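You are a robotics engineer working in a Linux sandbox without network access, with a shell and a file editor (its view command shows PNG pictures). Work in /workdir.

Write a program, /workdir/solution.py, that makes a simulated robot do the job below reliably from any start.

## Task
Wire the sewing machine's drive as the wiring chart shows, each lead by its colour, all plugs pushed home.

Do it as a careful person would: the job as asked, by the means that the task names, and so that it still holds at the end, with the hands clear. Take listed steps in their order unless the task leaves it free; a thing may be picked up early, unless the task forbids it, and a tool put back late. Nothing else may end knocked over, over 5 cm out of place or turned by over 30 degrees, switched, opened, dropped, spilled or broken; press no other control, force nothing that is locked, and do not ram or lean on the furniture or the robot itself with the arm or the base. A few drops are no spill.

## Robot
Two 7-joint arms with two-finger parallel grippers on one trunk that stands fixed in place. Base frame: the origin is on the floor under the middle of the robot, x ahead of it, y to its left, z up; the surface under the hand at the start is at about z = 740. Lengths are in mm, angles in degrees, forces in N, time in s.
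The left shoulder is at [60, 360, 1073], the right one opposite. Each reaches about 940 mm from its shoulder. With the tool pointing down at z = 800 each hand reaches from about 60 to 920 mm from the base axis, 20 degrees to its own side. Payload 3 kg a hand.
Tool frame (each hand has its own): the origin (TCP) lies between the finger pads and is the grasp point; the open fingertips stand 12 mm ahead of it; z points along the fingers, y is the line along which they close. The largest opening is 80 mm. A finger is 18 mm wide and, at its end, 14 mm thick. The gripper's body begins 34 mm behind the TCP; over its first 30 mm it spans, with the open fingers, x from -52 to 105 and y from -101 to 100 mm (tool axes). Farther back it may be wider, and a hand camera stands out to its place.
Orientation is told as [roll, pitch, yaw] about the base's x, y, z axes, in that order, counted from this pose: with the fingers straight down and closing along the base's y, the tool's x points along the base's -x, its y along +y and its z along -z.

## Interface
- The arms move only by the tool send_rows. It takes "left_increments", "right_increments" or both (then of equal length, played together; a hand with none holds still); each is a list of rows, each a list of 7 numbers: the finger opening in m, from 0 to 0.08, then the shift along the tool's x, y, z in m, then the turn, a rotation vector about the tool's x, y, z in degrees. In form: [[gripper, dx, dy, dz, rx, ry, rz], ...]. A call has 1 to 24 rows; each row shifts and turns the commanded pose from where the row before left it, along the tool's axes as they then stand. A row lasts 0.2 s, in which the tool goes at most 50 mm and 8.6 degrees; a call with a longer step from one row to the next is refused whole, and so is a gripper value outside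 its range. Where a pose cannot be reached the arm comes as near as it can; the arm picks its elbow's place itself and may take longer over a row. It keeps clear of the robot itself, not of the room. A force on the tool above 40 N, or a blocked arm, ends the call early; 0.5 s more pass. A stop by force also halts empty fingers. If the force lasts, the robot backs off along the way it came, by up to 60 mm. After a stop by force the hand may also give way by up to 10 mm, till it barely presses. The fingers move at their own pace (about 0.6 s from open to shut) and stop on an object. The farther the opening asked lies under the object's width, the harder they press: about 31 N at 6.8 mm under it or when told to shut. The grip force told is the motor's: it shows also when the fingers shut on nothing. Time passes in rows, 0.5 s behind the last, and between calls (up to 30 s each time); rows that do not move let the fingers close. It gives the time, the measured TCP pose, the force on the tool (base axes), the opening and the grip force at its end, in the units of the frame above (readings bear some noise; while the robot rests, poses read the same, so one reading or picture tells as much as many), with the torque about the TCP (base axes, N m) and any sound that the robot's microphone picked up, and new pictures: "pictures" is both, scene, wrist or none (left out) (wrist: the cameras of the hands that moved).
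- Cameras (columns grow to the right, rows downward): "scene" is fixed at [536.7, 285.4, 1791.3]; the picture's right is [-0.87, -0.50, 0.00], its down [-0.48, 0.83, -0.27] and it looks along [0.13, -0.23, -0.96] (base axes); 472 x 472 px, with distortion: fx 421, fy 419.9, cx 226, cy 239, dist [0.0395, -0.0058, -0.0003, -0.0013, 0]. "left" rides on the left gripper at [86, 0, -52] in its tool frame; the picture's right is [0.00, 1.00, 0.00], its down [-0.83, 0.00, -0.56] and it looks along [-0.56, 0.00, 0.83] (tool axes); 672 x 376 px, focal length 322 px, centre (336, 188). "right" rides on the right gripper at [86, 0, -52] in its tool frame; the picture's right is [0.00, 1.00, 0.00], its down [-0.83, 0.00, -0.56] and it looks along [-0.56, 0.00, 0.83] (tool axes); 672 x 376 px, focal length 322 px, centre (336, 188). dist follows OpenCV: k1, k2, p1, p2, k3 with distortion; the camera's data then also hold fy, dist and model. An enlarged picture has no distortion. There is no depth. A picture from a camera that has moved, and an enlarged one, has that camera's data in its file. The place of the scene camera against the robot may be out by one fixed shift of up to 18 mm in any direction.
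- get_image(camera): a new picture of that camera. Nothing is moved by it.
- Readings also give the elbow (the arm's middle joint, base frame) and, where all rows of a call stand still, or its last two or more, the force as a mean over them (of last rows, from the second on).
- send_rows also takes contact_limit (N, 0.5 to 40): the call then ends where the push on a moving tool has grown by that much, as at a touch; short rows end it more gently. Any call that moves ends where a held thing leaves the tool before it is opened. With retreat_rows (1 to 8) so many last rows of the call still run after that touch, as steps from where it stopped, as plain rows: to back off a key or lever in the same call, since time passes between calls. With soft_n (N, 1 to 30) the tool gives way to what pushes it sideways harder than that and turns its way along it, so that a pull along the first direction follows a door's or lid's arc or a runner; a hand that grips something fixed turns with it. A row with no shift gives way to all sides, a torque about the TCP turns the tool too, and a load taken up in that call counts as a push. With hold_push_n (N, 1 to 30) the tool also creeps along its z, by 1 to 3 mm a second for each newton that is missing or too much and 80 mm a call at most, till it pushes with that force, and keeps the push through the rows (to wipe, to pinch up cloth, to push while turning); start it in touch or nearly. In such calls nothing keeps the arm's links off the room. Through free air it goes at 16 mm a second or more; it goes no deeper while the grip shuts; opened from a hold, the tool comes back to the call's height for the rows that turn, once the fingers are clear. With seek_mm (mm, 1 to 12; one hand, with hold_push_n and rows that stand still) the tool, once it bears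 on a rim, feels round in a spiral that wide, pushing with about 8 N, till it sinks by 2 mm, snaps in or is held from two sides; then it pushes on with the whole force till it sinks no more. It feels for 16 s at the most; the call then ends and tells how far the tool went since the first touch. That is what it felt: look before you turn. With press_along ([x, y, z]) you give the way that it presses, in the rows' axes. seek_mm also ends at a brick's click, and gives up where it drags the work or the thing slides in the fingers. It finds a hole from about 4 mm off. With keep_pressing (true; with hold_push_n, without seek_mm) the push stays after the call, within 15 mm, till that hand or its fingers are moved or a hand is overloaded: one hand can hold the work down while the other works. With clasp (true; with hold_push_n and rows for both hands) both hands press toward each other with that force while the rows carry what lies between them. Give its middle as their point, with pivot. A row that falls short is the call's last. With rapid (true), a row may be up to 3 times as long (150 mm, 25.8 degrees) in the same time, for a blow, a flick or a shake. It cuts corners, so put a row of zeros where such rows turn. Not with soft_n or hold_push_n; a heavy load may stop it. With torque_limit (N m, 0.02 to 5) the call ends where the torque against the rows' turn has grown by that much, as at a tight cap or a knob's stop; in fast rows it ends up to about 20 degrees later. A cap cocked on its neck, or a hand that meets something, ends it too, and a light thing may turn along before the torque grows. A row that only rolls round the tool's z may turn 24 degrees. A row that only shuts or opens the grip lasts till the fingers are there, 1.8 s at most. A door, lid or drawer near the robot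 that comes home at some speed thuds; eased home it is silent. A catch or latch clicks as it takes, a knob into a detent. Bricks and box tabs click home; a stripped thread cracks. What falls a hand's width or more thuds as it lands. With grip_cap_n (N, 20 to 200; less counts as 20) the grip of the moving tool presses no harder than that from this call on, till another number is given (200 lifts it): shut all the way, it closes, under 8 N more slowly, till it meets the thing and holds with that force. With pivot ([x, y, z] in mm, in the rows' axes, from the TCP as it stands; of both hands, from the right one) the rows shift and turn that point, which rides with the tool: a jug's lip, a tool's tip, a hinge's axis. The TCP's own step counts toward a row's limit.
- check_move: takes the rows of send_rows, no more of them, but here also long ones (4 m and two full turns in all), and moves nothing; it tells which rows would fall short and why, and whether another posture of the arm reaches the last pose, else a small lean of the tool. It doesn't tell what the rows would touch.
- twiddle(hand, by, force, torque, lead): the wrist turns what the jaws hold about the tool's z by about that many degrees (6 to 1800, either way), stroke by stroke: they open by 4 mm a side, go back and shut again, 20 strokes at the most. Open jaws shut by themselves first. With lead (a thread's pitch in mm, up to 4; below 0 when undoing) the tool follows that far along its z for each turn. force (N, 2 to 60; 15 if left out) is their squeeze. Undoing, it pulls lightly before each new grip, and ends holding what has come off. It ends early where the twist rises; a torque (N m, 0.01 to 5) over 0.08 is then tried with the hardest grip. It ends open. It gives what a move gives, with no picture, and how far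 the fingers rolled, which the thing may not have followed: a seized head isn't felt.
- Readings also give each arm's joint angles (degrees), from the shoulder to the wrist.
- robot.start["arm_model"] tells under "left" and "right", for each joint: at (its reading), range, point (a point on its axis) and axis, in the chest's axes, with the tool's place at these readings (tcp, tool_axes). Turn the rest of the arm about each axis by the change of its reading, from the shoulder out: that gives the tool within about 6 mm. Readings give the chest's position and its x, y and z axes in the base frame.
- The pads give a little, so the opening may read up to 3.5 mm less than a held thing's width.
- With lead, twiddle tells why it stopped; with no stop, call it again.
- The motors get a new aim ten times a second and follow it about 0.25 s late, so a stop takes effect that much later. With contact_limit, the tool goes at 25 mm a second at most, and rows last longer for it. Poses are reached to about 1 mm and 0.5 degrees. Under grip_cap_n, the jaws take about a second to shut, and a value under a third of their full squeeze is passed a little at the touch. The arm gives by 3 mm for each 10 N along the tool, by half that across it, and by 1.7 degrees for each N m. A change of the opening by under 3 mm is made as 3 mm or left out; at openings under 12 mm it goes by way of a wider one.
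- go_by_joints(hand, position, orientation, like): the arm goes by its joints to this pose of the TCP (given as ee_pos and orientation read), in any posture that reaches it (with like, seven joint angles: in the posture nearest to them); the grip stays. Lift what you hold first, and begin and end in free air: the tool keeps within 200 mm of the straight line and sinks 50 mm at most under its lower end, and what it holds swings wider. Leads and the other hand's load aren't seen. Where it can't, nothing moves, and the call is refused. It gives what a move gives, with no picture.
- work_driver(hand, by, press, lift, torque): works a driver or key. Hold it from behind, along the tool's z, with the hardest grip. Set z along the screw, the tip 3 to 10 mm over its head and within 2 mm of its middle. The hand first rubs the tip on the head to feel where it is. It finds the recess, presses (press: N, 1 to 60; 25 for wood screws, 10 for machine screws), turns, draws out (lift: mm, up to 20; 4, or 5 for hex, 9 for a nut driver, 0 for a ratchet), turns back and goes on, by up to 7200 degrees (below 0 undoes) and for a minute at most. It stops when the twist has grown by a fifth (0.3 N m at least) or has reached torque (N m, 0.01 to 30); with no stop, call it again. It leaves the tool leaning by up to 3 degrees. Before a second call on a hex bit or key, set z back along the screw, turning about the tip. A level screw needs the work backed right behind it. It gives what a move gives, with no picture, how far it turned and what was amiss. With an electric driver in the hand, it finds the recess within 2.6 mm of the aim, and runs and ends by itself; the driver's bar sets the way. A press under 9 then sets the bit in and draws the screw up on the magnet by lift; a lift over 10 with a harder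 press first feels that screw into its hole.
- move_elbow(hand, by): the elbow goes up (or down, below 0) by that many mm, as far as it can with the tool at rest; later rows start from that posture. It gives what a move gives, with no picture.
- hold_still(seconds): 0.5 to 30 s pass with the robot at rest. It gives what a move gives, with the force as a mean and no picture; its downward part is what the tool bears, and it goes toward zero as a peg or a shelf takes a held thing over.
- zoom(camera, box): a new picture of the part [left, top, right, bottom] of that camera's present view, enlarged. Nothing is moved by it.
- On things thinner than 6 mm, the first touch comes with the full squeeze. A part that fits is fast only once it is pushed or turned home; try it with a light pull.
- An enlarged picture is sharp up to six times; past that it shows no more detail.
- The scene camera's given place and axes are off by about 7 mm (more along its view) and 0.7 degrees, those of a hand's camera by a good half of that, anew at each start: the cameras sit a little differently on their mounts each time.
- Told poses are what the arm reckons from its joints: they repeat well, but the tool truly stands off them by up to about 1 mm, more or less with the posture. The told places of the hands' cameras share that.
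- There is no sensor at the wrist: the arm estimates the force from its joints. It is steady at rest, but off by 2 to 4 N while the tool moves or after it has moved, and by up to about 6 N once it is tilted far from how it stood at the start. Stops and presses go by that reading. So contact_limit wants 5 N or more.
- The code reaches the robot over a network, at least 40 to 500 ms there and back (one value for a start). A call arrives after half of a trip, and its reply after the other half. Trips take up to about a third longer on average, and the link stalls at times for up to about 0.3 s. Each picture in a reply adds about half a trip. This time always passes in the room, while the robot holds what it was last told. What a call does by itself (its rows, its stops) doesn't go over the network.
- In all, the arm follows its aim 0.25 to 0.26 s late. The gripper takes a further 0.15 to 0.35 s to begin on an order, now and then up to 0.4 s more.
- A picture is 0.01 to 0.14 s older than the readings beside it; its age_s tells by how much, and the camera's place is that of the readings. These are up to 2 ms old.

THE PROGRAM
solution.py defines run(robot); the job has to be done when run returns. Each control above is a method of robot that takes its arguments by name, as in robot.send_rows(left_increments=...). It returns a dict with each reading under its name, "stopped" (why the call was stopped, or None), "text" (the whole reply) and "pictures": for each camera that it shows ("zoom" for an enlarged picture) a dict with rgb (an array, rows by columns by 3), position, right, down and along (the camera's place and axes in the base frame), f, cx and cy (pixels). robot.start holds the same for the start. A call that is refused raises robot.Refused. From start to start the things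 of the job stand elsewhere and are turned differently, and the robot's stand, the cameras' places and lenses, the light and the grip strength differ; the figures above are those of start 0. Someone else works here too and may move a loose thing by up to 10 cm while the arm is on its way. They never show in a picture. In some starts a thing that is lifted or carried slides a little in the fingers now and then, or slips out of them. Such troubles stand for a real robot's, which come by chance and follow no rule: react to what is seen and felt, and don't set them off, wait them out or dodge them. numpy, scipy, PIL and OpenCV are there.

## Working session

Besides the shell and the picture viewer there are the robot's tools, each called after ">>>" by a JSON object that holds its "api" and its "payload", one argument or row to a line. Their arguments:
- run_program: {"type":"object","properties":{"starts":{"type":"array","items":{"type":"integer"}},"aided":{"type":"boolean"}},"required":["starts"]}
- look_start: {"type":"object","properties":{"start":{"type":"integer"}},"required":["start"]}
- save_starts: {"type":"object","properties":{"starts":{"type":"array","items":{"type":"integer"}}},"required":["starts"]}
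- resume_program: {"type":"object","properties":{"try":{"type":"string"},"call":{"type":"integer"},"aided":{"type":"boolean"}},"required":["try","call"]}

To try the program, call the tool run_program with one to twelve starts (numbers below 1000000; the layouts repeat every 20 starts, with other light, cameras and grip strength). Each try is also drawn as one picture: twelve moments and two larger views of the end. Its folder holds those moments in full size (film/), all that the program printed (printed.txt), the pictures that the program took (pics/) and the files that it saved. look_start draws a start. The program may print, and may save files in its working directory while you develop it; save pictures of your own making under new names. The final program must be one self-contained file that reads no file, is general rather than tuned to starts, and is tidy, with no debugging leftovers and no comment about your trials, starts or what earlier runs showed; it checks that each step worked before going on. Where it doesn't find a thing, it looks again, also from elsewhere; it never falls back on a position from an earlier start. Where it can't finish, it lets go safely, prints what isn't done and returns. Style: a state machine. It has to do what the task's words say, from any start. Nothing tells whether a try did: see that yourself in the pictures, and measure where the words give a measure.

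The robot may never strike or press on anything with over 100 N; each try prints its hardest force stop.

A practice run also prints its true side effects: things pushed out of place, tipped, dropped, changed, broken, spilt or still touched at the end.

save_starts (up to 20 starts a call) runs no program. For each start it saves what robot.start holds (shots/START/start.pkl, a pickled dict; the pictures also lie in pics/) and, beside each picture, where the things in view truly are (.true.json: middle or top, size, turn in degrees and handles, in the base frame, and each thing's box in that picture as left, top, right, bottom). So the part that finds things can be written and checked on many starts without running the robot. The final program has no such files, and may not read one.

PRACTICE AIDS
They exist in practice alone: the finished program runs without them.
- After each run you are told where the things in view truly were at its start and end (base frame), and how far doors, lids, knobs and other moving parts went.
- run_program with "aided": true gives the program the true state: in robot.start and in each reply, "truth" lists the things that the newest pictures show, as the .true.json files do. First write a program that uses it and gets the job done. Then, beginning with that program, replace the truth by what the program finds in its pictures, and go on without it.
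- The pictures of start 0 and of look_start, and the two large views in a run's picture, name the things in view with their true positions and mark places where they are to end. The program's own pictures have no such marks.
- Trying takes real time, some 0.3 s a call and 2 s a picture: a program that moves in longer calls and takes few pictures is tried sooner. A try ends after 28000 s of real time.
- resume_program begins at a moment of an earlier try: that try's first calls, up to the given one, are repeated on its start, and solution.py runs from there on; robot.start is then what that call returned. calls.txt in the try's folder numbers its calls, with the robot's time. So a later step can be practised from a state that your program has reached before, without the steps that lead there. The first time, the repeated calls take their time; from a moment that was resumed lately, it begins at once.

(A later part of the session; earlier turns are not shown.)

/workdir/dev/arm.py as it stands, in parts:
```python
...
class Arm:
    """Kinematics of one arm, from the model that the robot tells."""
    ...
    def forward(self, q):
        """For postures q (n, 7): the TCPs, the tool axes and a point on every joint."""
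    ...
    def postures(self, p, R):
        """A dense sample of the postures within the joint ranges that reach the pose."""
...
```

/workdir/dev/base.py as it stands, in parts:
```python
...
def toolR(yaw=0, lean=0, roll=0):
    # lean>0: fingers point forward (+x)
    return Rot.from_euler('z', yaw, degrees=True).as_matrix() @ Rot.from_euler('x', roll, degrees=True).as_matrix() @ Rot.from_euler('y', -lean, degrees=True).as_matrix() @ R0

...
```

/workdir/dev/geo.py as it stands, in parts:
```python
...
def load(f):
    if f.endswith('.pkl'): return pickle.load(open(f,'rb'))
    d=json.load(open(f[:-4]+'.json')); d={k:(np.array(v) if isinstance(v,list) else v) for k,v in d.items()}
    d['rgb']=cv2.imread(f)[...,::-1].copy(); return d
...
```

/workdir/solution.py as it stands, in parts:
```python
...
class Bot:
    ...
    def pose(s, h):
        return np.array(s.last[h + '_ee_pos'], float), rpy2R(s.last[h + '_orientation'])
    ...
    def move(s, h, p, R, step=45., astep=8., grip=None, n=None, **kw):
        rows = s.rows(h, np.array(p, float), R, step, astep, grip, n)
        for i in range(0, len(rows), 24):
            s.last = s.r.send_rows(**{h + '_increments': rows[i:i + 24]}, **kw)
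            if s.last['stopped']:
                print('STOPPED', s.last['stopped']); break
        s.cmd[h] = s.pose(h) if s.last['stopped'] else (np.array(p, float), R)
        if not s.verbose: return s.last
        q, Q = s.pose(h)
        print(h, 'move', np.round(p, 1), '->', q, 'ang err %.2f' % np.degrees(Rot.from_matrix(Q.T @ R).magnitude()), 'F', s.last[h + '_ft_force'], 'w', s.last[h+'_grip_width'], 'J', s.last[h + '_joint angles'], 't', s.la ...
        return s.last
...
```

View /workdir/v/m.png

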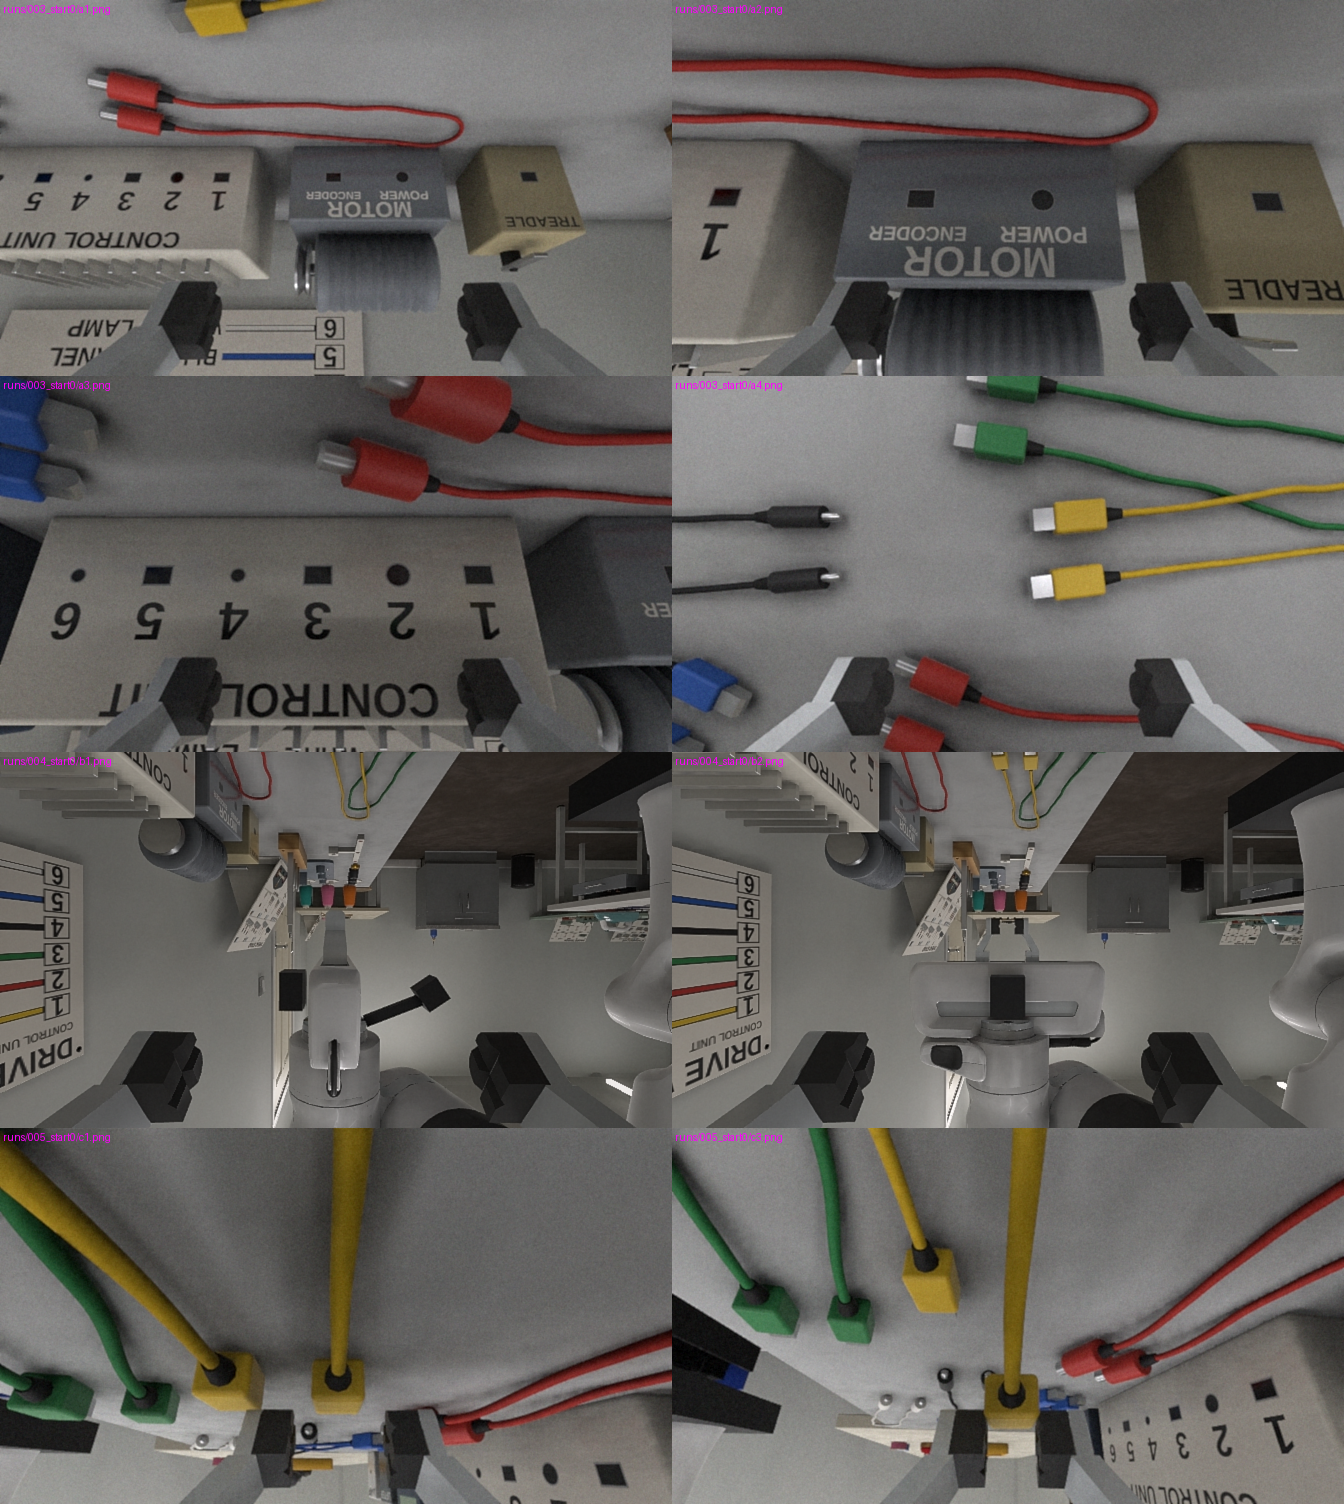

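```bash
cd /workdir; cat > dev/t_post.py <<'E'
import pickle, numpy as np
exec(open('dev/base.py').read()); exec(open('dev/arm.py').read())
np.set_printoptions(precision=0, suppress=True, linewidth=220)
for k in range(20):
    s=pickle.load(open(f'shots/{k}/start.pkl','rb'))
    print(k, s['left_ee_pos'], s['left_orientation'], s['right_ee_pos'], s['right_orientation'], s['left_grip_width'], s['chest position'], np.round(s['pictures']['scene']['position']))
s=pickle.load(open('shots/0/start.pkl','rb'))
A=Arm(s,'left')
print(Arm(s,'right').range, Arm(s,'right').at)
for p,yaw,lean in [((580,100,783),0,30),((725,100,783),0,30),((580,500,783),0,30),((725,500,783),0,30),((350,150,756),-90,30),((600,150,756),-90,30),((350,150,756),-130,30),((600,150,756),-130,30),((450,250,756),180,30),((450,250,756),90,30),((450,250,756),45,30),((450,250,1000),0,-12)]:
    q=A.postures(np.array(p,float),toolR(yaw,lean))
    q=q[(np.abs(q[:,2])<110)]
    _,_,J=A.forward(q)
    print(p,yaw,lean,len(q))
    o=np.argsort(J[:,3,1])
    for i in o[np.linspace(0,len(o)-1,7).astype(int)]:
        print('    ',q[i],'elbow',J[i,3],'wrist',J[i,4])
E
python dev/t_post.py
```

```text
0 [497.2, 384.4, 1076.6] [0.0, 0.0, 0.0] [652.6, -206.3, 1034.3] [0.0, 0.0, 0.0] 79.9 [0.1, -0.0, 1073.0] [ 537.  285. 1791.]
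1 [547.5, 331.2, 1095.0] [0.0, 0.0, -0.1] [647.3, -194.2, 1135.1] [0.0, 0.0, 0.0] 80.0 [-0.0, 0.1, 1072.8] [ 418.  766. 1453.]
2 [506.0, 321.1, 1028.5] [0.0, 0.0, 0.0] [519.4, -90.7, 1120.4] [0.1, 0.1, 0.0] 80.0 [0.2, -0.0, 1072.9] [ 404. -702. 1809.]
3 [558.2, 380.2, 1071.0] [0.0, 0.0, 0.0] [610.3, -80.1, 1125.9] [0.0, -0.1, 0.1] 80.0 [0.0, 0.0, 1072.9] [ 270. -848. 1689.]
4 [493.2, 301.5, 1131.6] [0.0, 0.0, 0.0] [652.7, -235.0, 1123.3] [0.0, 0.0, 0.0] 80.0 [0.2, -0.2, 1073.0] [ 242.  -62. 1768.]
5 [561.6, 279.6, 1119.4] [0.0, 0.0, 0.1] [579.5, -141.3, 1134.5] [0.0, 0.0, 0.1] 80.0 [0.1, -0.0, 1073.1] [ -160. -1556.  2118.]
6 [601.4, 223.2, 1091.7] [0.0, 0.0, 0.1] [587.2, -318.9, 1088.6] [0.0, 0.0, 0.1] 80.0 [-0.1, 0.2, 1073.1] [ 265.  872. 1728.]
7 [628.2, 253.5, 1052.1] [0.1, 0.1, -0.1] [567.5, -323.4, 1041.3] [0.0, 0.0, 0.1] 79.9 [-0.0, 0.1, 1073.1] [ 419.  -18. 1807.]
8 [640.8, 246.9, 1056.9] [0.0, 0.0, 0.1] [620.5, -249.3, 1030.6] [0.1, 0.0, -0.1] 80.0 [0.1, -0.1, 1072.8] [ 233. -188. 1743.]
9 [490.7, 197.8, 1043.2] [0.0, 0.0, 0.0] [580.2, -212.4, 1028.2] [0.0, 0.0, 0.1] 80.0 [0.1, 0.2, 1073.0] [ 480.  205. 1784.]
10 [415.9, 324.2, 1076.9] [0.0, 0.0, 0.0] [406.4, -60.6, 1055.7] [0.0, 0.0, 0.0] 79.9 [-0.1, 0.0, 1073.1] [ 418. -608. 1461.]
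11 [499.8, 130.8, 1081.1] [0.1, 0.0, 0.0] [579.2, -303.3, 1064.7] [0.0, 0.0, 0.1] 80.1 [0.0, -0.0, 1073.0] [ 260.  991. 1519.]
12 [544.9, 388.2, 1081.2] [0.0, 0.0, 0.0] [533.1, -112.5, 1043.4] [0.0, 0.0, 0.0] 80.0 [0.1, 0.1, 1073.1] [ 267. -654. 1352.]
13 [509.2, 210.7, 1058.3] [0.1, 0.0, -0.2] [575.0, -252.0, 1068.5] [0.0, 0.0, 0.0] 80.1 [-0.1, -0.0, 1072.9] [ 111.  935. 2152.]
14 [558.4, 229.7, 1103.3] [0.0, 0.0, 0.0] [517.0, -185.3, 1037.0] [0.0, 0.1, 0.1] 80.0 [-0.0, -0.1, 1072.9] [ -286. -1148.  1737.]
15 [439.6, 338.6, 1055.2] [0.0, 0.1, 0.1] [545.1, -168.0, 1100.1] [0.0, 0.0, 0.0] 80.0 [-0.0, 0.1, 1072.9] [ 312. -542. 1477.]
16 [547.5, 300.8, 1118.6] [0.0, 0.0, 0.0] [509.3, -141.8, 1116.3] [0.0, 0.0, 0.0] 80.0 [0.0, 0.0, 1073.2] [ 330. -638. 1462.]
17 [639.3, 193.1, 1028.8] [0.0, -0.1, 0.1] [580.1, -317.7, 1112.6] [0.0, 0.0, 0.0] 80.0 [0.1, -0.0, 1072.9] [ 160.   35. 1763.]
18 [526.7, 238.7, 1036.7] [0.0, 0.0, 0.0] [532.3, -220.8, 1056.9] [0.0, 0.0, 0.0] 80.0 [0.0, -0.1, 1073.1] [ 315. -754. 1355.]
19 [636.9, 268.8, 1097.8] [0.0, -0.1, 0.0] [601.7, -245.3, 1040.4] [0.0, 0.0, 0.0] 80.1 [0.1, 0.0, 1072.9] [ -109. -1094.  1820.]
[[-164.  164.]
 [ -99.   99.]
 [-164.  164.]
 [   6.  174.]
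 [-164.  164.]
 [ -33.  179.]
 [-209.  119.]] [ 10.  13.   4. 107.  -1.  60.  15.]
(580, 100, 783) 0 30 191
     [107.  86. -69. 123. 112.  42. -25.] elbow [  43.   34. 1066.] wrist [408.  63. 922.]
     [  55.   45.  -22.  102.  160.  -13. -119.] elbow [ 246.  150. 1241.] wrist [513.  23. 984.]
     [  58.   46.  -35.  103. -149.  -13. -171.] elbow [ 246.  152. 1243.] wrist [ 552.   86. 1006.]
     [ 63.  43. -41. 128. -49. -12.  87.] elbow [ 226.  154. 1264.] wrist [473. 188. 960.]
     [ 55.  40. -16. 126.  58. -13. -15.] elbow [ 230.  156. 1263.] wrist [403.  77. 920.]
     [ 58.  40. -23. 131.  27. -12.  15.] elbow [ 225.  157. 1268.] wrist [403. 123. 920.]
     [ -51.   99.   77.  128. -135.   81.   83.] elbow [ 319.  548. 1007.] wrist [467. 187. 957.]
(725, 100, 783) 0 30 68
     [-98. -89. 110.  97. 102.  42. -21.] elbow [ 180.   57. 1052.] wrist [550.  68. 921.]
     [ 54.  55. -30. 100.  50.   6.  -7.] elbow [ 270.  140. 1193.] wrist [546.  89. 919.]
     [ 45.  51. -22. 104.  20.   2.  15.] elbow [ 289.  173. 1211.] wrist [548. 123. 920.]
     [ 39.  49. -19. 105.  -7.   1.  37.] elbow [ 303.  198. 1220.] wrist [561. 153. 927.]
     [ 31.  48. -14. 102. -35.   3.  59.] elbow [ 317.  228. 1225.] wrist [582. 175. 940.]
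     [ 10.  48.   9.  97. -71.  15.  81.] elbow [ 344.  298. 1222.] wrist [610. 187. 955.]
     [ -38.   97.   80.  100. -128.   70.   71.] elbow [ 356.  486. 1018.] wrist [597. 183. 948.]
(580, 500, 783) 0 30 173
     [-109.  -98.  106.  137.  136.   75.  -73.] elbow [ 237.   94. 1007.] wrist [454. 416. 949.]
     [  18.   34.  -27.  127.  119.   17. -117.] elbow [ 296.  321. 1295.] wrist [511. 422. 982.]
     [-15.  35. -11. 137. -42. -26.  21.] elbow [ 294.  439. 1286.] wrist [405. 532. 921.]
     [-31.  34.  10. 141. -17. -23.  -7.] elbow [ 275.  474. 1290.] wrist [401. 489. 919.]
     [-53.  41.  41. 139.  33. -24. -59.] elbow [ 257.  528. 1273.] wrist [437. 425. 940.]
     [-63.  51.  56. 134.  54. -31. -87.] elbow [ 245.  573. 1237.] wrist [473. 412. 960.]
     [-102.   87.   69.  133. -123.   49.   43.] elbow [  72.  686. 1060.] wrist [421. 560. 930.]
(725, 500, 783) 0 30 117
     [-126.  -98.  101.  108.  128.   67.  -63.] elbow [ 307.  155. 1011.] wrist [587. 422. 942.]
     [  -1.   57.  -28.   84. -107.  -30.  107.] elbow [ 364.  404. 1184.] wrist [644. 584. 975.]
     [-21.  45.  14. 111.  33.  -5. -47.] elbow [ 328.  442. 1242.] wrist [570. 436. 932.]
     [-26.  45.  12. 113. -10.  -6.  -9.] elbow [ 320.  466. 1239.] wrist [546. 486. 919.]
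     [ -30.   58.   30.   78.  139.  -23. -165.] elbow [ 344.  479. 1182.] wrist [ 695.  477. 1005.]
     [-34.  47.  15. 107. -57.  -2.  31.] elbow [ 310.  502. 1228.] wrist [556. 545. 925.]
     [ -79.   92.   73.  106. -115.   49.   37.] elbow [ 198.  654. 1038.] wrist [561. 553. 927.]
(350, 150, 756) -90 30 165
     [ 121.   74.  -69.  159.  128.   87. -133.] elbow [ -37.   54. 1134.] wrist [286. 201. 965.]
     [   0.   23.   32.  151.  111.   15. -171.] elbow [ 249.  316. 1336.] wrist [336. 178. 979.]
     [-18.  36.  24. 160. -49. -22. -41.] elbow [ 306.  403. 1284.] wrist [292. 311. 902.]
     [-35.  42.  49. 165.   2. -18. -87.] elbow [ 302.  453. 1271.] wrist [262. 257. 933.]
     [ -40.   48.   60.  162.   34.  -19. -115.] elbow [ 308.  473. 1253.] wrist [270. 221. 954.]
     [ -42.   49.   41.  145. -123.    0.   23.] elbow [ 304.  506. 1234.] wrist [384. 324. 895.]
     [ -84.   93.   56.  155. -113.   50.  -19.] elbow [ 160.  664. 1010.] wrist [321. 326. 894.]
(600, 150, 756) -90 30 58
     [ -97.  -90.  104.  118.  121.   96. -127.] elbow [ 179.   56. 1052.] wrist [530. 208. 962.]
     [  69.   60.  -57.  116.   99.   69. -135.] elbow [ 230.  108. 1192.] wrist [538. 200. 966.]
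     [  -6.   40.   24.  120.   42.   21. -117.] elbow [ 323.  353. 1266.] wrist [522. 219. 955.]
     [-21.  46.  37. 122.  16.  16. -99.] elbow [ 332.  411. 1247.] wrist [513. 242. 942.]
     [-31.  52.  44. 122. -12.  15. -79.] elbow [ 335.  458. 1220.] wrist [514. 268. 927.]
     [-39.  60.  50. 120. -37.  20. -61.] elbow [ 332.  502. 1184.] wrist [523. 290. 914.]
     [-56.  87.  67. 116. -77.  43. -41.] elbow [ 302.  579. 1058.] wrist [542. 311. 902.]
(350, 150, 756) -130 30 81
     [ 114.   85.  -74.  149.  109.  107. -165.] elbow [   2.   39. 1076.] wrist [352. 188. 978.]
     [  37.   20.   -7.  150.   67.   35. -163.] elbow [ 215.  254. 1340.] wrist [350. 190. 977.]
     [  -4.   45.   20.  123. -155.  -32.   39.] elbow [ 339.  352. 1243.] wrist [497. 239. 901.]
     [-22.  53.  45. 122. 164. -31.  79.] elbow [ 350.  411. 1215.] wrist [492. 185. 927.]
     [ -34.   36.   50.  155.    0.   14. -117.] elbow [ 283.  436. 1299.] wrist [334. 253. 955.]
     [-45.  44.  52. 154. -33.  18. -93.] elbow [ 289.  494. 1263.] wrist [347. 283. 938.]
     [-70.  81.  63. 148. -80.  52. -65.] elbow [ 239.  633. 1084.] wrist [376. 305. 917.]
(600, 150, 756) -130 30 43
     [-107.  -91.  101.  102.  104.  107. -159.] elbow [ 229.   81. 1054.] wrist [597. 195. 976.]
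     [  31.   44.  -17.  105.   48.   58. -149.] elbow [ 310.  240. 1246.] wrist [590. 208. 973.]
     [   2.   43.   14.  107.   23.   47. -135.] elbow [ 333.  332. 1250.] wrist [584. 228. 966.]
     [ -17.   49.   34.  108.    1.   44. -121.] elbow [ 344.  401. 1229.] wrist [584. 248. 958.]
     [ -31.   59.   48.  107.  -21.   47. -107.] elbow [ 348.  461. 1190.] wrist [588. 266. 948.]
     [-42.  74.  62. 105. -45.  56. -93.] elbow [ 342.  519. 1121.] wrist [597. 283. 938.]
     [-51.  98.  77. 103. -70.  74. -83.] elbow [ 320.  549. 1014.] wrist [606. 293. 930.]
(450, 250, 756) 180 30 46
     [  77.   56.  -60.  127.   57.   74. -207.] elbow [ 196.   99. 1215.] wrist [486. 210. 974.]
     [  54.   36.  -38.  130.   35.   57. -193.] elbow [ 242.  196. 1289.] wrist [479. 230. 978.]
     [  20.   28.   -6.  132.   13.   50. -177.] elbow [ 272.  291. 1312.] wrist [477. 255. 979.]
     [  -9.   30.   21.  132.   -6.   49. -163.] elbow [ 288.  368. 1307.] wrist [481. 276. 977.]
     [ -35.   41.   45.  131.  -28.   54. -147.] elbow [ 297.  458. 1275.] wrist [490. 298. 972.]
     [ -52.   58.   60.  129.  -49.   66. -133.] elbow [ 294.  545. 1206.] wrist [502. 314. 965.]
     [ -65.   89.   75.  126.  -72.   92. -121.] elbow [ 266.  613. 1057.] wrist [514. 325. 958.]
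(450, 250, 756) 90 30 39
     [111.  82. -66. 138.  71.  57.  77.] elbow [  18.   36. 1086.] wrist [364. 129. 925.]
     [101.  62. -59. 140.  52.  40.  87.] elbow [  75.   54. 1186.] wrist [362. 142. 933.]
     [ 92.  50. -54. 142.  34.  31.  99.] elbow [ 118.   85. 1240.] wrist [363. 158. 942.]
     [ 83.  41. -49. 144.  14.  27. 113.] elbow [ 153.  121. 1275.] wrist [369. 176. 952.]
     [  16.   25.    5.  140.  -52.   39. -201.] elbow [ 256.  295. 1326.] wrist [418. 218. 976.]
     [ -33.   41.   53.  138.  -76.   64. -189.] elbow [ 302.  437. 1279.] wrist [436. 222. 979.]
     [ -59.   98.   78.  138. -110.  117. -191.] elbow [ 289.  585. 1014.] wrist [433. 221. 978.]
(450, 250, 756) 45 30 126
     [114.  75. -58. 146.  97.  31.  21.] elbow [  -6.   42. 1110.] wrist [304. 149. 894.]
     [ 84.  45. -38. 148.  68.  -4.  31.] elbow [ 138.   97. 1250.] wrist [299. 163. 897.]
     [  78.   50.  -53.  128. -146.  -14. -129.] elbow [ 183.  106. 1237.] wrist [459. 162. 963.]
     [ 82.  42. -41. 154.  31.  -8.  63.] elbow [ 150.  113. 1267.] wrist [297. 208. 915.]
     [ 83.  42. -47. 156.   6.  -8.  83.] elbow [ 152.  118. 1272.] wrist [309. 232. 930.]
     [ 83.  42. -55. 155. -28.  -8. 111.] elbow [ 158.  122. 1274.] wrist [338. 254. 951.]
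     [ -18.   27.   34.  146. -101.   40. -207.] elbow [ 268.  378. 1324.] wrist [397. 253. 974.]
(450, 250, 1000) 0 -12 83
     [-82. -94.  69. 134.  69. 117. -41.] elbow [  94.   35. 1081.] wrist [ 428.  192. 1216.]
     [ 111.   58. -107.  137.   51.   88.  -27.] elbow [  44.   92. 1259.] wrist [ 416.  210. 1219.]
     [-55. -32.  66. 140.  32.  71. -11.] elbow [  42.  202. 1358.] wrist [ 408.  233. 1220.]
     [ 36. -14. -21. 142.  -2.  62.  17.] elbow [  78.  384. 1398.] wrist [ 411.  276. 1220.]
     [-91.  40. 110. 140. -33.  72.  43.] elbow [ 135.  541. 1335.] wrist [ 430.  310. 1216.]
     [-81.  63. 106. 138. -50.  86.  57.] elbow [ 182.  614. 1239.] wrist [ 446.  324. 1213.]
     [-73.  86. 108. 135. -62. 104.  67.] elbow [ 227.  636. 1123.] wrist [ 459.  331. 1210.]
```

```bash
cd /workdir; mkdir -p src; cat > src/p0_head.py <<'E'
"""Wires the sewing machine's drive: every lead from the control unit to the unit that the chart names.

Lengths are in mm, angles in degrees and forces in N, in the base frame unless told otherwise.
"""
import itertools
import math
from dataclasses import dataclass, replace

import cv2
import numpy as np
from scipy.optimize import least_squares
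from scipy.spatial.transform import Rotation as Rot

TABLE = 740.0
SOCKET_HEIGHT = 34.0
X, Y, Z = np.eye(3)
FINGERS_DOWN = np.diag([-1.0, 1.0, -1.0])
CAMERA_IN_TOOL = np.array([86.0, 0.0, -52.0])


class Trouble(Exception):
    """A step could not be done."""


def tool_axes(yaw, lean):
    """The tool's axes with the fingers leaning from straight down toward the direction yaw."""
    return Rot.from_euler('yz', [-lean, yaw], degrees=True).as_matrix() @ FINGERS_DOWN


def heading(yaw):
    return np.array([math.cos(math.radians(yaw)), math.sin(math.radians(yaw)), 0.0])


def wrap(angle):
    return (angle + 180) % 360 - 180


def grid(*ranges):
    return np.array(list(itertools.product(*ranges)), float)


E
cp dev/arm.py src/p1_arm.py; printf '\n\n' >> src/p1_arm.py
cat > dev/t_route.py <<'E'
import pickle, time
exec(open('src/p0_head.py').read()); exec(open('src/p1_arm.py').read())
np.set_printoptions(precision=0, suppress=True, linewidth=220)
s=pickle.load(open('shots/0/start.pkl','rb'))
A=Arm(s,'left')
def cost(q,side=1):
    m=np.minimum(q-A.range[:,0],A.range[:,1]-q)
    el=A.forward(q)[2][:,3]
    return np.sum(3*np.exp(-m/4),1)+(np.maximum(0,1250-el[:,2])/120)**2+(np.maximum(0,170-side*el[:,1])/80)**2+np.abs(q[:,4])/120+5*(np.abs(q[:,2])>115)
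for y in (0,150,300,500):
  for x in (350,450,550,650):
    out=[]
    for yaw in (-180,-135,-90,-60,-30,0,45,90,135):
        q=A.postures(np.array([x,y,756.]),tool_axes(yaw,30))
        if not len(q): out.append('     none    '); continue
        c=cost(q); i=c.argmin()
        out.append('%3.1f/%4d/%4d'%(c[i],q[i,4],q[i,5]))
    print(x,y,' '.join(out))
E
python dev/t_route.py
```

```text
350 0 0.0/   0/  43 0.0/   1/  15 0.1/   0/ -20 1.2/-138/  23 1.3/-146/   9 0.9/   0/ -10 0.9/ -77/  62 0.3/ -26/  53 0.0/   0/  55
450 0 0.0/   1/  54 0.0/   0/  28 0.0/   0/  -6 0.4/   0/ -24 0.7/   0/ -26 1.0/   0/ -10 1.2/   0/  24 0.4/ -42/  63 0.0/  -1/  64
550 0 0.2/   1/  67 0.1/   2/  40 0.0/   0/   6 0.0/   0/ -12 0.1/   0/ -18 0.7/  -1/  -5 0.9/ -14/  28 0.9/ -51/  73 0.3/  -1/  74
650 0 1.9/   3/  87 0.6/  13/  56 0.3/   2/  19 0.1/   1/   0 0.1/   0/  -8 0.4/ -24/   2 0.7/ -22/  35 4.1/ -73/  91      none    
350 150 0.0/   0/  39 0.0/   0/  17 0.4/   0/ -18 1.2/ 139/  32 1.4/-146/  42 1.1/-134/  19 0.6/   3/   4 0.4/ -38/  40 0.0/   0/  44
450 150 0.0/   0/  50 0.0/   0/  29 0.0/   0/  -3 0.8/   0/ -27 1.2/-139/  30 1.2/-139/  10 0.7/  -5/   5 0.5/ -53/  53 0.1/   0/  52
550 150 0.0/   1/  61 0.0/  -1/  41 0.0/   0/   8 0.0/   0/ -13 0.8/   0/ -27 0.2/   0/ -21 0.4/ -16/  10 0.7/ -65/  69 0.1/  -8/  62
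650 150 0.4/   0/  75 0.2/   0/  54 0.1/   1/  21 0.0/   1/  -1 0.0/   0/ -15 0.0/   0/ -12 0.2/ -17/  17 1.4/  15/  51 0.5/ -14/  75
350 300 0.0/   0/  38 0.1/   0/  26 0.7/  62/   3 1.1/ 125/  21 1.6/ 150/  35 2.4/-152/  50 1.0/-115/  15 0.6/ -61/  30 0.2/ -14/  35
450 300 0.0/   0/  48 0.0/   0/  36 0.0/   0/   7 0.1/   0/ -16 1.1/ 136/  36 1.3/-141/  44 0.3/   1/ -14 0.6/  15/  21 0.2/ -21/  45
550 300 0.0/   1/  59 0.0/   0/  46 0.0/   1/  17 0.0/  -1/  -5 0.6/   0/ -26 1.2/-131/  33 0.0/   0/  -6 0.3/   8/  28 0.3/ -27/  57
650 300 0.1/   0/  72 0.1/   0/  58 0.0/   1/  28 0.0/   0/   5 0.0/   0/ -14 0.1/   0/ -20 0.0/  -1/   2 0.3/   7/  37 0.5/ -33/  70
350 500 0.1/  -8/  39 0.0/  -1/  40 0.0/  -1/  24 0.2/   0/   5 1.0/ 112/  21 1.3/ 142/  32 1.6/-152/  26 0.7/  55/ -13 0.4/  37/  26
450 500 0.1/  -3/  49 0.0/  -1/  48 0.0/   0/  29 0.0/   0/   8 0.1/   0/ -16 1.1/ 134/  40 1.2/ 144/  14 0.0/   0/   0 0.4/  35/  38
550 500 0.1/   0/  60 0.0/   0/  57 0.0/  -1/  35 0.0/  -1/  13 0.0/  -1/  -9 0.9/   0/ -28 0.2/   0/ -21 0.0/   0/  12 0.6/ -55/  63
650 500 0.3/  -1/  73 0.2/   1/  68 0.1/   2/  43 0.1/   0/  21 0.0/   0/  -1 0.1/   0/ -17 0.0/   0/  -8 0.1/  -2/  23 1.0/ -59/  76
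```

```bash
cd /workdir; cat > src/p2_hand.py <<'E'
@dataclass
class View:
    """A picture with its camera; the columns of axes are the picture's right, down and along."""
    rgb: np.ndarray
    place: np.ndarray
    axes: np.ndarray
    focal: float
    centre: np.ndarray

    def project(self, points):
        local = (points - self.place) @ self.axes
        return self.centre + self.focal * local[..., :2] / np.maximum(local[..., 2:], 1.0)

    def sample(self, image, points):
        """The image's values at a two-dimensional array of points; nan outside the picture."""
        return sample(image, self.project(points))

    def remounted(self, mount):
        """The same picture with its camera shifted and turned in its own axes."""
        return replace(self, place=self.place + self.axes @ mount[:3],
                       axes=self.axes @ Rot.from_rotvec(mount[3:], degrees=True).as_matrix())


def sample(image, pixels):
    return cv2.remap(image, pixels.astype(np.float32), None, cv2.INTER_LINEAR, borderValue=(np.nan,) * 4)


def hand_outline(opening):
    """Points on the hand's fingers, body, rear box and camera, in the tool's axes."""
    inner, outer = opening / 2, opening / 2 + 15
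    return np.vstack([
        grid([-9, 9], [-outer, -inner, inner, outer], [12, -10]),
        grid([-13, 13], np.linspace(-101, 101, 9), [-34]),
        grid([-22, 22], np.linspace(-101, 101, 9), [-46]),
        grid([-32, 32], np.linspace(-101, 101, 5), [-100]),
        grid([-52], [-17, 17], [-45, -88]),
        grid([91], [-22, -11, 0, 11, 22], [-47]),
        grid([108], [-22, -11, 0, 11, 22], [-70])])


def clearance(points, boxes):
    """How far points stand outside the nearest of some boxes, each given by two corners."""
    return np.min([np.maximum(low - points, points - high).max(-1) for low, high in boxes], 0)


class Hand:
    """One arm with its gripper and its camera."""

    def __init__(self, robot, name):
        self.robot, self.name = robot, name
        self.side = 1 if name == 'left' else -1
        self.arm = Arm(robot.start, name)
        self.opening = 80.0
        self.mount = np.zeros(6)
        self.obstacles = [(np.array([-1e4, -1e4, 0]), np.array([1e4, 1e4, TABLE]))]
        self.read(robot.start)

    def read(self, reply, aim=None):
        """Takes the readings of a reply; further rows count from aim, or else from the measured pose."""
        self.tcp = np.array(reply[self.name + '_ee_pos'])
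        self.axes = Rot.from_euler('xyz', reply[self.name + '_orientation'], degrees=True).as_matrix() @ FINGERS_DOWN
        self.joints = np.array(reply[self.name + '_joint angles'])
        self.width = reply[self.name + '_grip_width']
        self.force = np.array(reply[self.name + '_ft_force'])
        arrived = aim is not None and not reply['stopped'] and np.linalg.norm(aim[0] - self.tcp) < 2.5
        self.aim = aim if arrived else (self.tcp, self.axes)
        return arrived

    def send(self, rows, **options):
        return self.robot.send_rows(**{self.name + '_increments': np.asarray(rows, float).tolist()}, **options)

    def line(self, point, axes=None, step=30.0, **options):
        """Goes straight to a pose near by, and tells whether it got there."""
        start, first = self.aim
        axes = first if axes is None else axes
        spin = Rot.from_matrix(first.T @ axes).as_rotvec(degrees=True)
        count = min(24, math.ceil(max(np.linalg.norm(point - start) / step, np.linalg.norm(spin) / 6, 1)))
        on_the_way = first @ Rot.from_rotvec(np.outer(np.arange(count) / count, spin), degrees=True).as_matrix()
        rows = [[self.opening / 1000, *((point - start) @ now / count / 1000), *(spin / count)] for now in on_the_way]
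        return self.read(self.send(rows, **options), (point, axes))

    def shift(self, by, **options):
        return self.line(self.aim[0] + by, **options)

    def grip(self, opening):
        self.opening = opening
        self.shift(np.zeros(3))

    def look(self, box=None):
        """A picture of the hand's camera, or the enlarged part of it."""
        if box is None:
            shot = self.robot.get_image(camera=self.name)['pictures'][self.name]
        else:
            shot = self.robot.zoom(camera=self.name, box=[int(edge) for edge in box])['pictures']['zoom']
        axes = Rot.from_matrix(np.array([shot['right'], shot['down'], shot['along']]).T).as_matrix()
        view = View(shot['rgb'], np.array(shot['position']), axes, shot['f'], np.array([shot['cx'], shot['cy']]))
        return view.remounted(self.mount)

    def strain(self, q):
        """How awkward postures are: near joint limits, with the elbow low or inward, or twisted."""
        margin = np.minimum(q - self.arm.range[:, 0], self.arm.range[:, 1] - q)
        elbow = self.arm.forward(q)[2][:, 3]
        return (np.sum(3 * np.exp(-margin / 4), 1) + (np.maximum(0, 1250 - elbow[:, 2]) / 120) ** 2
                + (np.maximum(0, 170 - self.side * elbow[:, 1]) / 80) ** 2
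                + np.abs(q[:, 4]) / 120 + 5 * (np.abs(q[:, 2]) > 115))

    def ease(self, point, axes):
        """The strain of the best posture for a pose."""
        options = self.arm.postures(point, axes)
        return self.strain(options).min() if len(options) else np.inf

    def route(self, first, last, slack, arch=0.0, depth=2):
        """Postures that lead on to the last one with the TCP within slack of a straight or arched way."""
        share = np.linspace(0, 1, 13)[:, None]
        tcp, axes, _ = self.arm.forward(first + share * (last - first))
        straight = tcp[0] + share * (tcp[-1] - tcp[0])
        if depth and (arch or np.linalg.norm(tcp - straight, axis=1).max() > slack):
            options = self.arm.postures(straight[6] + arch * (Z - X / 2), axes[6])
            if len(options):
                via = options[np.argmin(self.strain(options) + np.linalg.norm(options - (first + last) / 2, axis=1) / 15)]
                return self.route(first, via, slack, 0, depth - 1) + self.route(via, last, slack, 0, depth - 1)
        return [last]

    def is_clear(self, way, reach):
        """Whether the hand and the wrist stay clear on a way, and the TCP within reach of the straight line."""
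        q = np.vstack([np.linspace(a, b, 20) for a, b in zip(way, way[1:])])
        tcp, axes, joints = self.arm.forward(q)
        outline = tcp[:, None] + hand_outline(self.opening) @ axes.transpose(0, 2, 1)
        room = np.minimum(clearance(outline, self.obstacles).min(1), clearance(joints[:, 3:], self.obstacles).min(1) - 70)
        straight = np.linspace(tcp[0], tcp[-1], 30)
        stray = np.linalg.norm(tcp[:, None] - straight, axis=2).min(1).max()
        low_enough = tcp[:, 2].min() > min(tcp[0, 2], tcp[-1, 2], TABLE + 100) - 12
        return room.min() > min(20, room[0] - 3, room[-1] - 3) and stray < reach and low_enough

    def ways(self, point, axes, slack):
        """Clear ways to a pose, as lists of postures, the best first."""
        goals = self.arm.postures(point, axes)
        if not len(goals):
            return
        cost = self.strain(goals) + np.linalg.norm(goals - self.joints, axis=1) / 200
        distinct = []
        for index in np.argsort(cost):
            if all(np.linalg.norm(goals[index] - goals[other]) > 40 for other in distinct):
                distinct.append(index)
        for index, arch in sorted(itertools.product(distinct[:6], (0, 40, 100)), key=lambda c: cost[c[0]] + c[1] / 80):
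            way = self.route(self.joints, goals[index], slack, arch)
            if self.is_clear([self.joints] + way, 2 * slack + 1.2 * arch):
                yield way

    def hop(self, point, axes, posture):
        angles = Rot.from_matrix(axes @ FINGERS_DOWN).as_euler('xyz', degrees=True)
        reply = self.robot.go_by_joints(hand=self.name, position=point.tolist(), orientation=angles.tolist(),
                                        like=posture.tolist())
        return self.read(reply, (point, axes))

    def travel(self, point, axes, slack=70.0):
        """Goes through free air to a pose, in a posture that leaves room to move on from there."""
        for attempt in range(4):
            way = next(itertools.islice(self.ways(point, axes, slack), attempt, None), None)
            if way is None:
                break
            tcps, frames, _ = self.arm.forward(np.array(way))
            tcps[-1], frames[-1] = point, axes
            try:
                if all(self.hop(*stage) for stage in zip(tcps, frames, way)):
                    return
            except self.robot.Refused:
                continue
        raise Trouble(f'the {self.name} hand has no free way to {np.round(point)}')

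    def aim_camera(self, place, yaw, lean):
        axes = tool_axes(yaw, lean)
        self.travel(place - axes @ CAMERA_IN_TOOL, axes)

    def park(self):
        self.travel(np.array([350.0, 480.0 * self.side, TABLE + 340]), FINGERS_DOWN)


E
cat > dev/dbg.py <<'E'
import pickle, time
np.set_printoptions(precision=1, suppress=True, linewidth=200)
def keep(name, view, **extra):
    pickle.dump(dict(view.__dict__, **extra), open(name + '.pkl', 'wb'))
E
cat > dev/r1.py <<'E'
def run(robot):
    L, R = Hand(robot, 'left'), Hand(robot, 'right')
    for h in (L, R):
        hop = h.hop
        def traced(p, a, q, h=h, hop=hop):
            ok = hop(p, a, q); print(h.name, ok, p, 'want', q, 'got', h.joints); return ok
        h.hop = traced
    R.park()
    L.aim_camera(np.array([330., 60, 940]), 0, 25)
    keep('first', L.look(), tcp=L.tcp, tool=L.axes, aim=L.aim)
    L.park()
    R.aim_camera(np.array([330., -60, 940]), 0, 25)
    keep('firstR', R.look(), tcp=R.tcp, tool=R.axes, aim=R.aim)
E
cat src/p0_head.py src/p1_arm.py src/p2_hand.py dev/dbg.py dev/r1.py > solution.py; python -c "import solution"
```

```text
(no output)
```

>>> {"api": "run_program", "payload": {
  "starts": [0,1,2,3]
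}}

```text
start 0: the program ran to its end; ended at 15 s after 8 calls; force stops 0; side effects: none; picture: runs/010_start0/film.png
truly, at the start (base frame, mm): red lead middle [710.0, 291.0, 743.0]; red plug middle [697.0, 145.0, 749.0], turned -23.0 degrees; red plug middle [664.0, 159.0, 749.0], turned -23.0 degrees; yellow lead middle [574.0, 377.0, 744.0]; yellow plug middle [609.0, 234.0, 747.0], turned 8.0 degrees; yellow plug middle [573.0, 235.0, 747.0], turned 5.0 degrees; green lead middle [541.0, 336.0, 743.0]; green plug middle [532.0, 192.0, 747.0], turned -9.0 degrees; green plug middle [497.0, 199.0, 747.0], turned -9.0 degrees; blue lead middle [617.0, -113.0, 744.0]; blue plug middle [700.0, 0.0, 747.0], turned -24.0 degrees; blue plug middle [668.0, 28.0, 747.0], turned -28.0 degrees; black lead middle [601.0, -60.0, 744.0]; black plug middle [609.0, 80.0, 746.0], turned 6.0 degrees; black plug middle [573.0, 81.0, 746.0], turned 1.0 degrees; white lead middle [481.0, -168.0, 743.0]
truly, at the end (base frame, mm): red lead middle [710.0, 291.0, 743.0]; red plug middle [697.0, 145.0, 749.0], turned -23.0 degrees; red plug middle [664.0, 159.0, 749.0], turned -23.0 degrees; yellow lead middle [574.0, 377.0, 744.0]; yellow plug middle [609.0, 234.0, 747.0], turned 8.0 degrees; yellow plug middle [573.0, 235.0, 747.0], turned 5.0 degrees; green lead middle [541.0, 336.0, 743.0]; green plug middle [532.0, 192.0, 747.0], turned -9.0 degrees; green plug middle [497.0, 199.0, 747.0], turned -9.0 degrees; blue lead middle [617.0, -113.0, 744.0]; blue plug middle [700.0, 0.0, 747.0], turned -24.0 degrees; blue plug middle [668.0, 28.0, 747.0], turned -28.0 degrees; black lead middle [601.0, -60.0, 744.0]; black plug middle [609.0, 80.0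, 746.0], turned 6.0 degrees; black plug middle [573.0, 81.0, 746.0], turned 1.0 degrees; white lead middle [481.0, -168.0, 743.0]
right True [ 350. -480. 1080.] want [-20.1 -44.1  -2.2 156.5  -1.6  67.6 -21. ] got [-19.4 -44.3  -2.7 156.6  -2.1  67.6 -20.5]
left True [429.9  60.  929.2] want [-39.7 -18.4  84.8 153.4   0.8  10.9  47. ] got [-39.8 -18.5  85.  153.3   0.8  10.9  47.1]
left True [ 390.1  269.6 1004.7] want [-14.  -43.6  41.9 164.5   7.8  45.5  19. ] got [-14.1 -43.7  42.  164.5   8.1  45.5  18.5]
left True [ 350.  480. 1080.] want [-23.3 -44.1   0.8 156.6   0.6  67.6 -23. ] got [-24.  -44.1   1.3 156.6   1.1  67.5 -23.4]
right True [ 389.8 -269.9 1004.7] want [-13.8 -44.1  42.  165.    8.   44.9  19. ] got [-14.2 -44.   42.4 164.8   8.2  45.   19. ]
right True [429.9 -60.  929.2] want [-39.7 -18.4  84.8 153.4   0.8  10.9  47. ] got [-39.7 -18.3  84.8 153.3   0.9  11.1  46.6]

start 1: the program ran to its end; ended at 17 s after 8 calls; force stops 0; side effects: none; picture: runs/010_start1/film.png
truly, at the start (base frame, mm): red lead middle [582.0, 222.0, 748.0]; red plug middle [653.0, 98.0, 749.0], turned 21.0 degrees; red plug middle [619.0, 85.0, 749.0], turned 21.0 degrees; yellow lead middle [586.0, 392.0, 743.0]; yellow plug middle [546.0, 254.0, 747.0], turned -23.0 degrees; yellow plug middle [513.0, 268.0, 747.0], turned -23.0 degrees; green lead middle [480.0, 262.0, 743.0]; green plug middle [548.0, 134.0, 747.0], turned 14.0 degrees; green plug middle [513.0, 125.0, 747.0], turned 14.0 degrees; blue lead middle [651.0, -171.0, 743.0]; blue plug middle [642.0, -27.0, 747.0], turned 11.0 degrees; blue plug middle [607.0, -34.0, 747.0], turned 11.0 degrees; black lead middle [549.0, -153.0, 743.0]; black plug middle [564.0, -12.0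, 746.0], turned 1.0 degrees; black plug middle [528.0, -12.0, 746.0], turned 1.0 degrees; white lead middle [450.0, -227.0, 743.0]
truly, at the end (base frame, mm): red lead middle [582.0, 222.0, 748.0]; red plug middle [653.0, 98.0, 749.0], turned 21.0 degrees; red plug middle [619.0, 85.0, 749.0], turned 21.0 degrees; yellow lead middle [586.0, 392.0, 743.0]; yellow plug middle [546.0, 254.0, 747.0], turned -23.0 degrees; yellow plug middle [513.0, 268.0, 747.0], turned -23.0 degrees; green lead middle [480.0, 262.0, 743.0]; green plug middle [548.0, 134.0, 747.0], turned 14.0 degrees; green plug middle [513.0, 125.0, 747.0], turned 14.0 degrees; blue lead middle [651.0, -171.0, 743.0]; blue plug middle [642.0, -27.0, 747.0], turned 11.0 degrees; blue plug middle [607.0, -34.0, 747.0], turned 11.0 degrees; black lead middle [549.0, -153.0, 743.0]; black plug middle [564.0, -12.0, 746.0], turned 1.0 degrees; black plug middle [528.0, -12.0, 746.0], turned 1.0 degrees; white lead middle [450.0, -227.0, 743.0]
right True [ 350. -480. 1080.] want [-23.3 -44.1   0.7 156.5   0.6  67.6 -23. ] got [-23.1 -44.1   0.6 156.6   0.4  67.4 -23.1]
left True [429.9  60.  929.2] want [-39.7 -18.4  84.9 153.3   0.7  10.9  47. ] got [-39.9 -18.7  85.1 153.3   1.   11.2  47. ]
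left True [ 390.   270.4 1004.4] want [-14.1 -43.5  41.9 164.5   7.8  45.6  19. ] got [-14.4 -43.9  42.2 164.7   8.6  45.4  18.5]
left True [ 350.  480. 1080.] want [-23.4 -44.1   0.8 156.5   0.6  67.6 -23. ] got [-23.  -44.2   0.4 156.6   0.5  67.5 -23.1]
right True [ 390.1 -269.9 1004.4] want [-13.7 -43.4  41.5 164.6   7.5  45.4  19. ] got [-12.7 -42.5  40.4 164.5   5.4  45.5  20.6]
right True [429.9 -60.  929.2] want [-39.5 -18.4  84.6 153.4   0.7  10.9  47. ] got [-39.8 -18.9  85.1 153.4   1.6  10.8  46.6]

start 2: the program ran to its end; ended at 16 s after 8 calls; force stops 0; side effects: none; picture: runs/010_start2/film.png
truly, at the start (base frame, mm): red lead middle [691.0, 337.0, 743.0]; red plug middle [681.0, 193.0, 749.0], turned -11.0 degrees; red plug middle [645.0, 200.0, 749.0], turned -11.0 degrees; yellow lead middle [527.0, 310.0, 743.0]; yellow plug middle [573.0, 182.0, 747.0], turned 2.0 degrees; yellow plug middle [544.0, 162.0, 747.0], turned 20.0 degrees; green lead middle [501.0, 427.0, 745.0]; green plug middle [515.0, 290.0, 747.0], turned -2.0 degrees; green plug middle [487.0, 278.0, 747.0], turned 1.0 degrees; blue lead middle [631.0, -158.0, 743.0]; blue plug middle [666.0, -18.0, 747.0], turned -7.0 degrees; blue plug middle [631.0, -14.0, 747.0], turned -7.0 degrees; black lead middle [573.0, -32.0, 743.0]; black plug middle [662.0, 79.0, 746.0], turned -28.0 degrees; black plug middle [631.0, 97.0, 746.0], turned -34.0 degrees; white lead middle [526.0, -119.0, 744.0]
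truly, at the end (base frame, mm): red lead middle [691.0, 337.0, 743.0]; red plug middle [681.0, 193.0, 749.0], turned -11.0 degrees; red plug middle [645.0, 200.0, 749.0], turned -11.0 degrees; yellow lead middle [527.0, 310.0, 743.0]; yellow plug middle [573.0, 182.0, 747.0], turned 2.0 degrees; yellow plug middle [544.0, 162.0, 747.0], turned 20.0 degrees; green lead middle [501.0, 427.0, 745.0]; green plug middle [515.0, 290.0, 747.0], turned -2.0 degrees; green plug middle [487.0, 278.0, 747.0], turned 1.0 degrees; blue lead middle [631.0, -158.0, 743.0]; blue plug middle [666.0, -18.0, 747.0], turned -7.0 degrees; blue plug middle [631.0, -14.0, 747.0], turned -7.0 degrees; black lead middle [573.0, -32.0, 743.0]; black plug middle [662.0, 79.0, 746.0], turned -28.0 degrees; black plug middle [631.0, 97.0, 746.0], turned -34.0 degrees; white lead middle [526.0, -119.0, 744.0]
right True [ 350. -480. 1080.] want [-20.1 -44.2  -2.2 156.5  -1.6  67.6 -21. ] got [-19.4 -44.4  -2.9 156.7  -2.1  67.4 -20.8]
left True [429.9  60.  929.2] want [-39.6 -18.4  84.7 153.4   0.8  10.9  47. ] got [-39.8 -18.3  84.8 153.4   0.2  10.8  47.3]
left True [ 390.3  270.1 1004.5] want [-14.1 -43.5  41.9 164.5   7.7  45.6  19. ] got [-14.6 -43.8  42.5 164.4   8.4  45.8  18.5]
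left True [ 350.  480. 1080.] want [-23.3 -44.1   0.7 156.5   0.6  67.6 -23. ] got [-23.4 -44.1   0.6 156.7   0.7  67.4 -23.1]
right True [ 389.9 -270.2 1004.7] want [-13.7 -44.1  41.9 165.1   7.9  44.8  19. ] got [-14.  -44.1  42.2 165.1   8.1  44.8  18.8]
right True [429.9 -60.  929.2] want [-39.6 -18.4  84.8 153.4   0.8  10.9  47. ] got [-39.7 -18.4  84.8 153.3   0.5  11.1  47.3]

start 3: the program ran to its end; ended at 15 s after 9 calls; force stops 0; side effects: none; picture: runs/010_start3/film.png
truly, at the start (base frame, mm): red lead middle [573.0, 408.0, 743.0]; red plug middle [606.0, 267.0, 749.0], turned 6.0 degrees; red plug middle [570.0, 264.0, 749.0], turned 6.0 degrees; yellow lead middle [505.0, 235.0, 743.0]; yellow plug middle [565.0, 104.0, 747.0], turned 17.0 degrees; yellow plug middle [531.0, 93.0, 747.0], turned 17.0 degrees; green lead middle [415.0, 423.0, 743.0]; green plug middle [437.0, 280.0, 747.0], turned 1.0 degrees; green plug middle [401.0, 279.0, 747.0], turned 1.0 degrees; blue lead middle [585.0, -205.0, 743.0]; blue plug middle [578.0, -59.0, 747.0], turned 19.0 degrees; blue plug middle [544.0, -70.0, 747.0], turned 19.0 degrees; black lead middle [451.0, -147.0, 744.0]; black plug middle [498.0, -8.0, 746.0], turned -14.0 degrees; black plug middle [465.0, -10.0, 746.0], turned -12.0 degrees; white lead middle [423.0, -38.0, 743.0]
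truly, at the end (base frame, mm): red lead middle [573.0, 408.0, 743.0]; red plug middle [606.0, 267.0, 749.0], turned 6.0 degrees; red plug middle [570.0, 264.0, 749.0], turned 6.0 degrees; yellow lead middle [505.0, 235.0, 743.0]; yellow plug middle [565.0, 104.0, 747.0], turned 17.0 degrees; yellow plug middle [531.0, 93.0, 747.0], turned 17.0 degrees; green plug middle [437.0, 280.0, 747.0], turned 1.0 degrees; blue lead middle [585.0, -205.0, 743.0]; blue plug middle [578.0, -59.0, 747.0], turned 19.0 degrees; blue plug middle [544.0, -70.0, 747.0], turned 19.0 degrees; black lead middle [451.0, -147.0, 744.0]; black plug middle [498.0, -8.0, 746.0], turned -14.0 degrees; black plug middle [465.0, -10.0, 746.0], turned -12.0 degrees; white lead middle [423.0, -38.0, 743.0]; white plug middle [453.0, 100.0, 746.0], turned -7.0 degrees; square mast middle [600.0, 605.0, 856.0], turned -90.0 degrees
right True [ 480.3 -280.  1103.2] want [  6.6 -22.2   4.4 137.   -0.   65.4  11. ] got [  6.9 -22.3   4.1 137.1   0.   65.2  10.9]
right True [ 350. -480. 1080.] want [-20.1 -44.1  -2.2 156.5  -1.6  67.6 -21. ] got [-19.4 -44.3  -2.8 156.7  -2.1  67.4 -20.4]
left True [429.9  60.  929.2] want [-39.7 -18.4  84.8 153.4   0.7  10.9  47. ] got [-39.8 -18.7  85.  153.2   0.8  11.3  47.1]
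left True [ 390.1  270.  1004.8] want [-14.1 -43.5  41.9 164.5   7.8  45.6  19. ] got [-14.5 -43.9  42.4 164.6   8.3  45.6  18.4]
left True [ 350.  480. 1080.] want [-23.3 -44.1   0.8 156.5   0.6  67.6 -23. ] got [-23.3 -44.1   0.7 156.5   0.7  67.6 -23.2]
right True [ 389.8 -270.1 1004.5] want [-13.9 -44.1  42.1 165.1   8.1  44.8  19. ] got [-14.1 -44.2  42.4 165.    8.3  44.8  18.7]
right True [429.9 -60.  929.2] want [-39.7 -18.4  84.8 153.4   0.7  10.9  47. ] got [-39.7 -19.3  85.4 153.2   3.   11.3  45.5]
```

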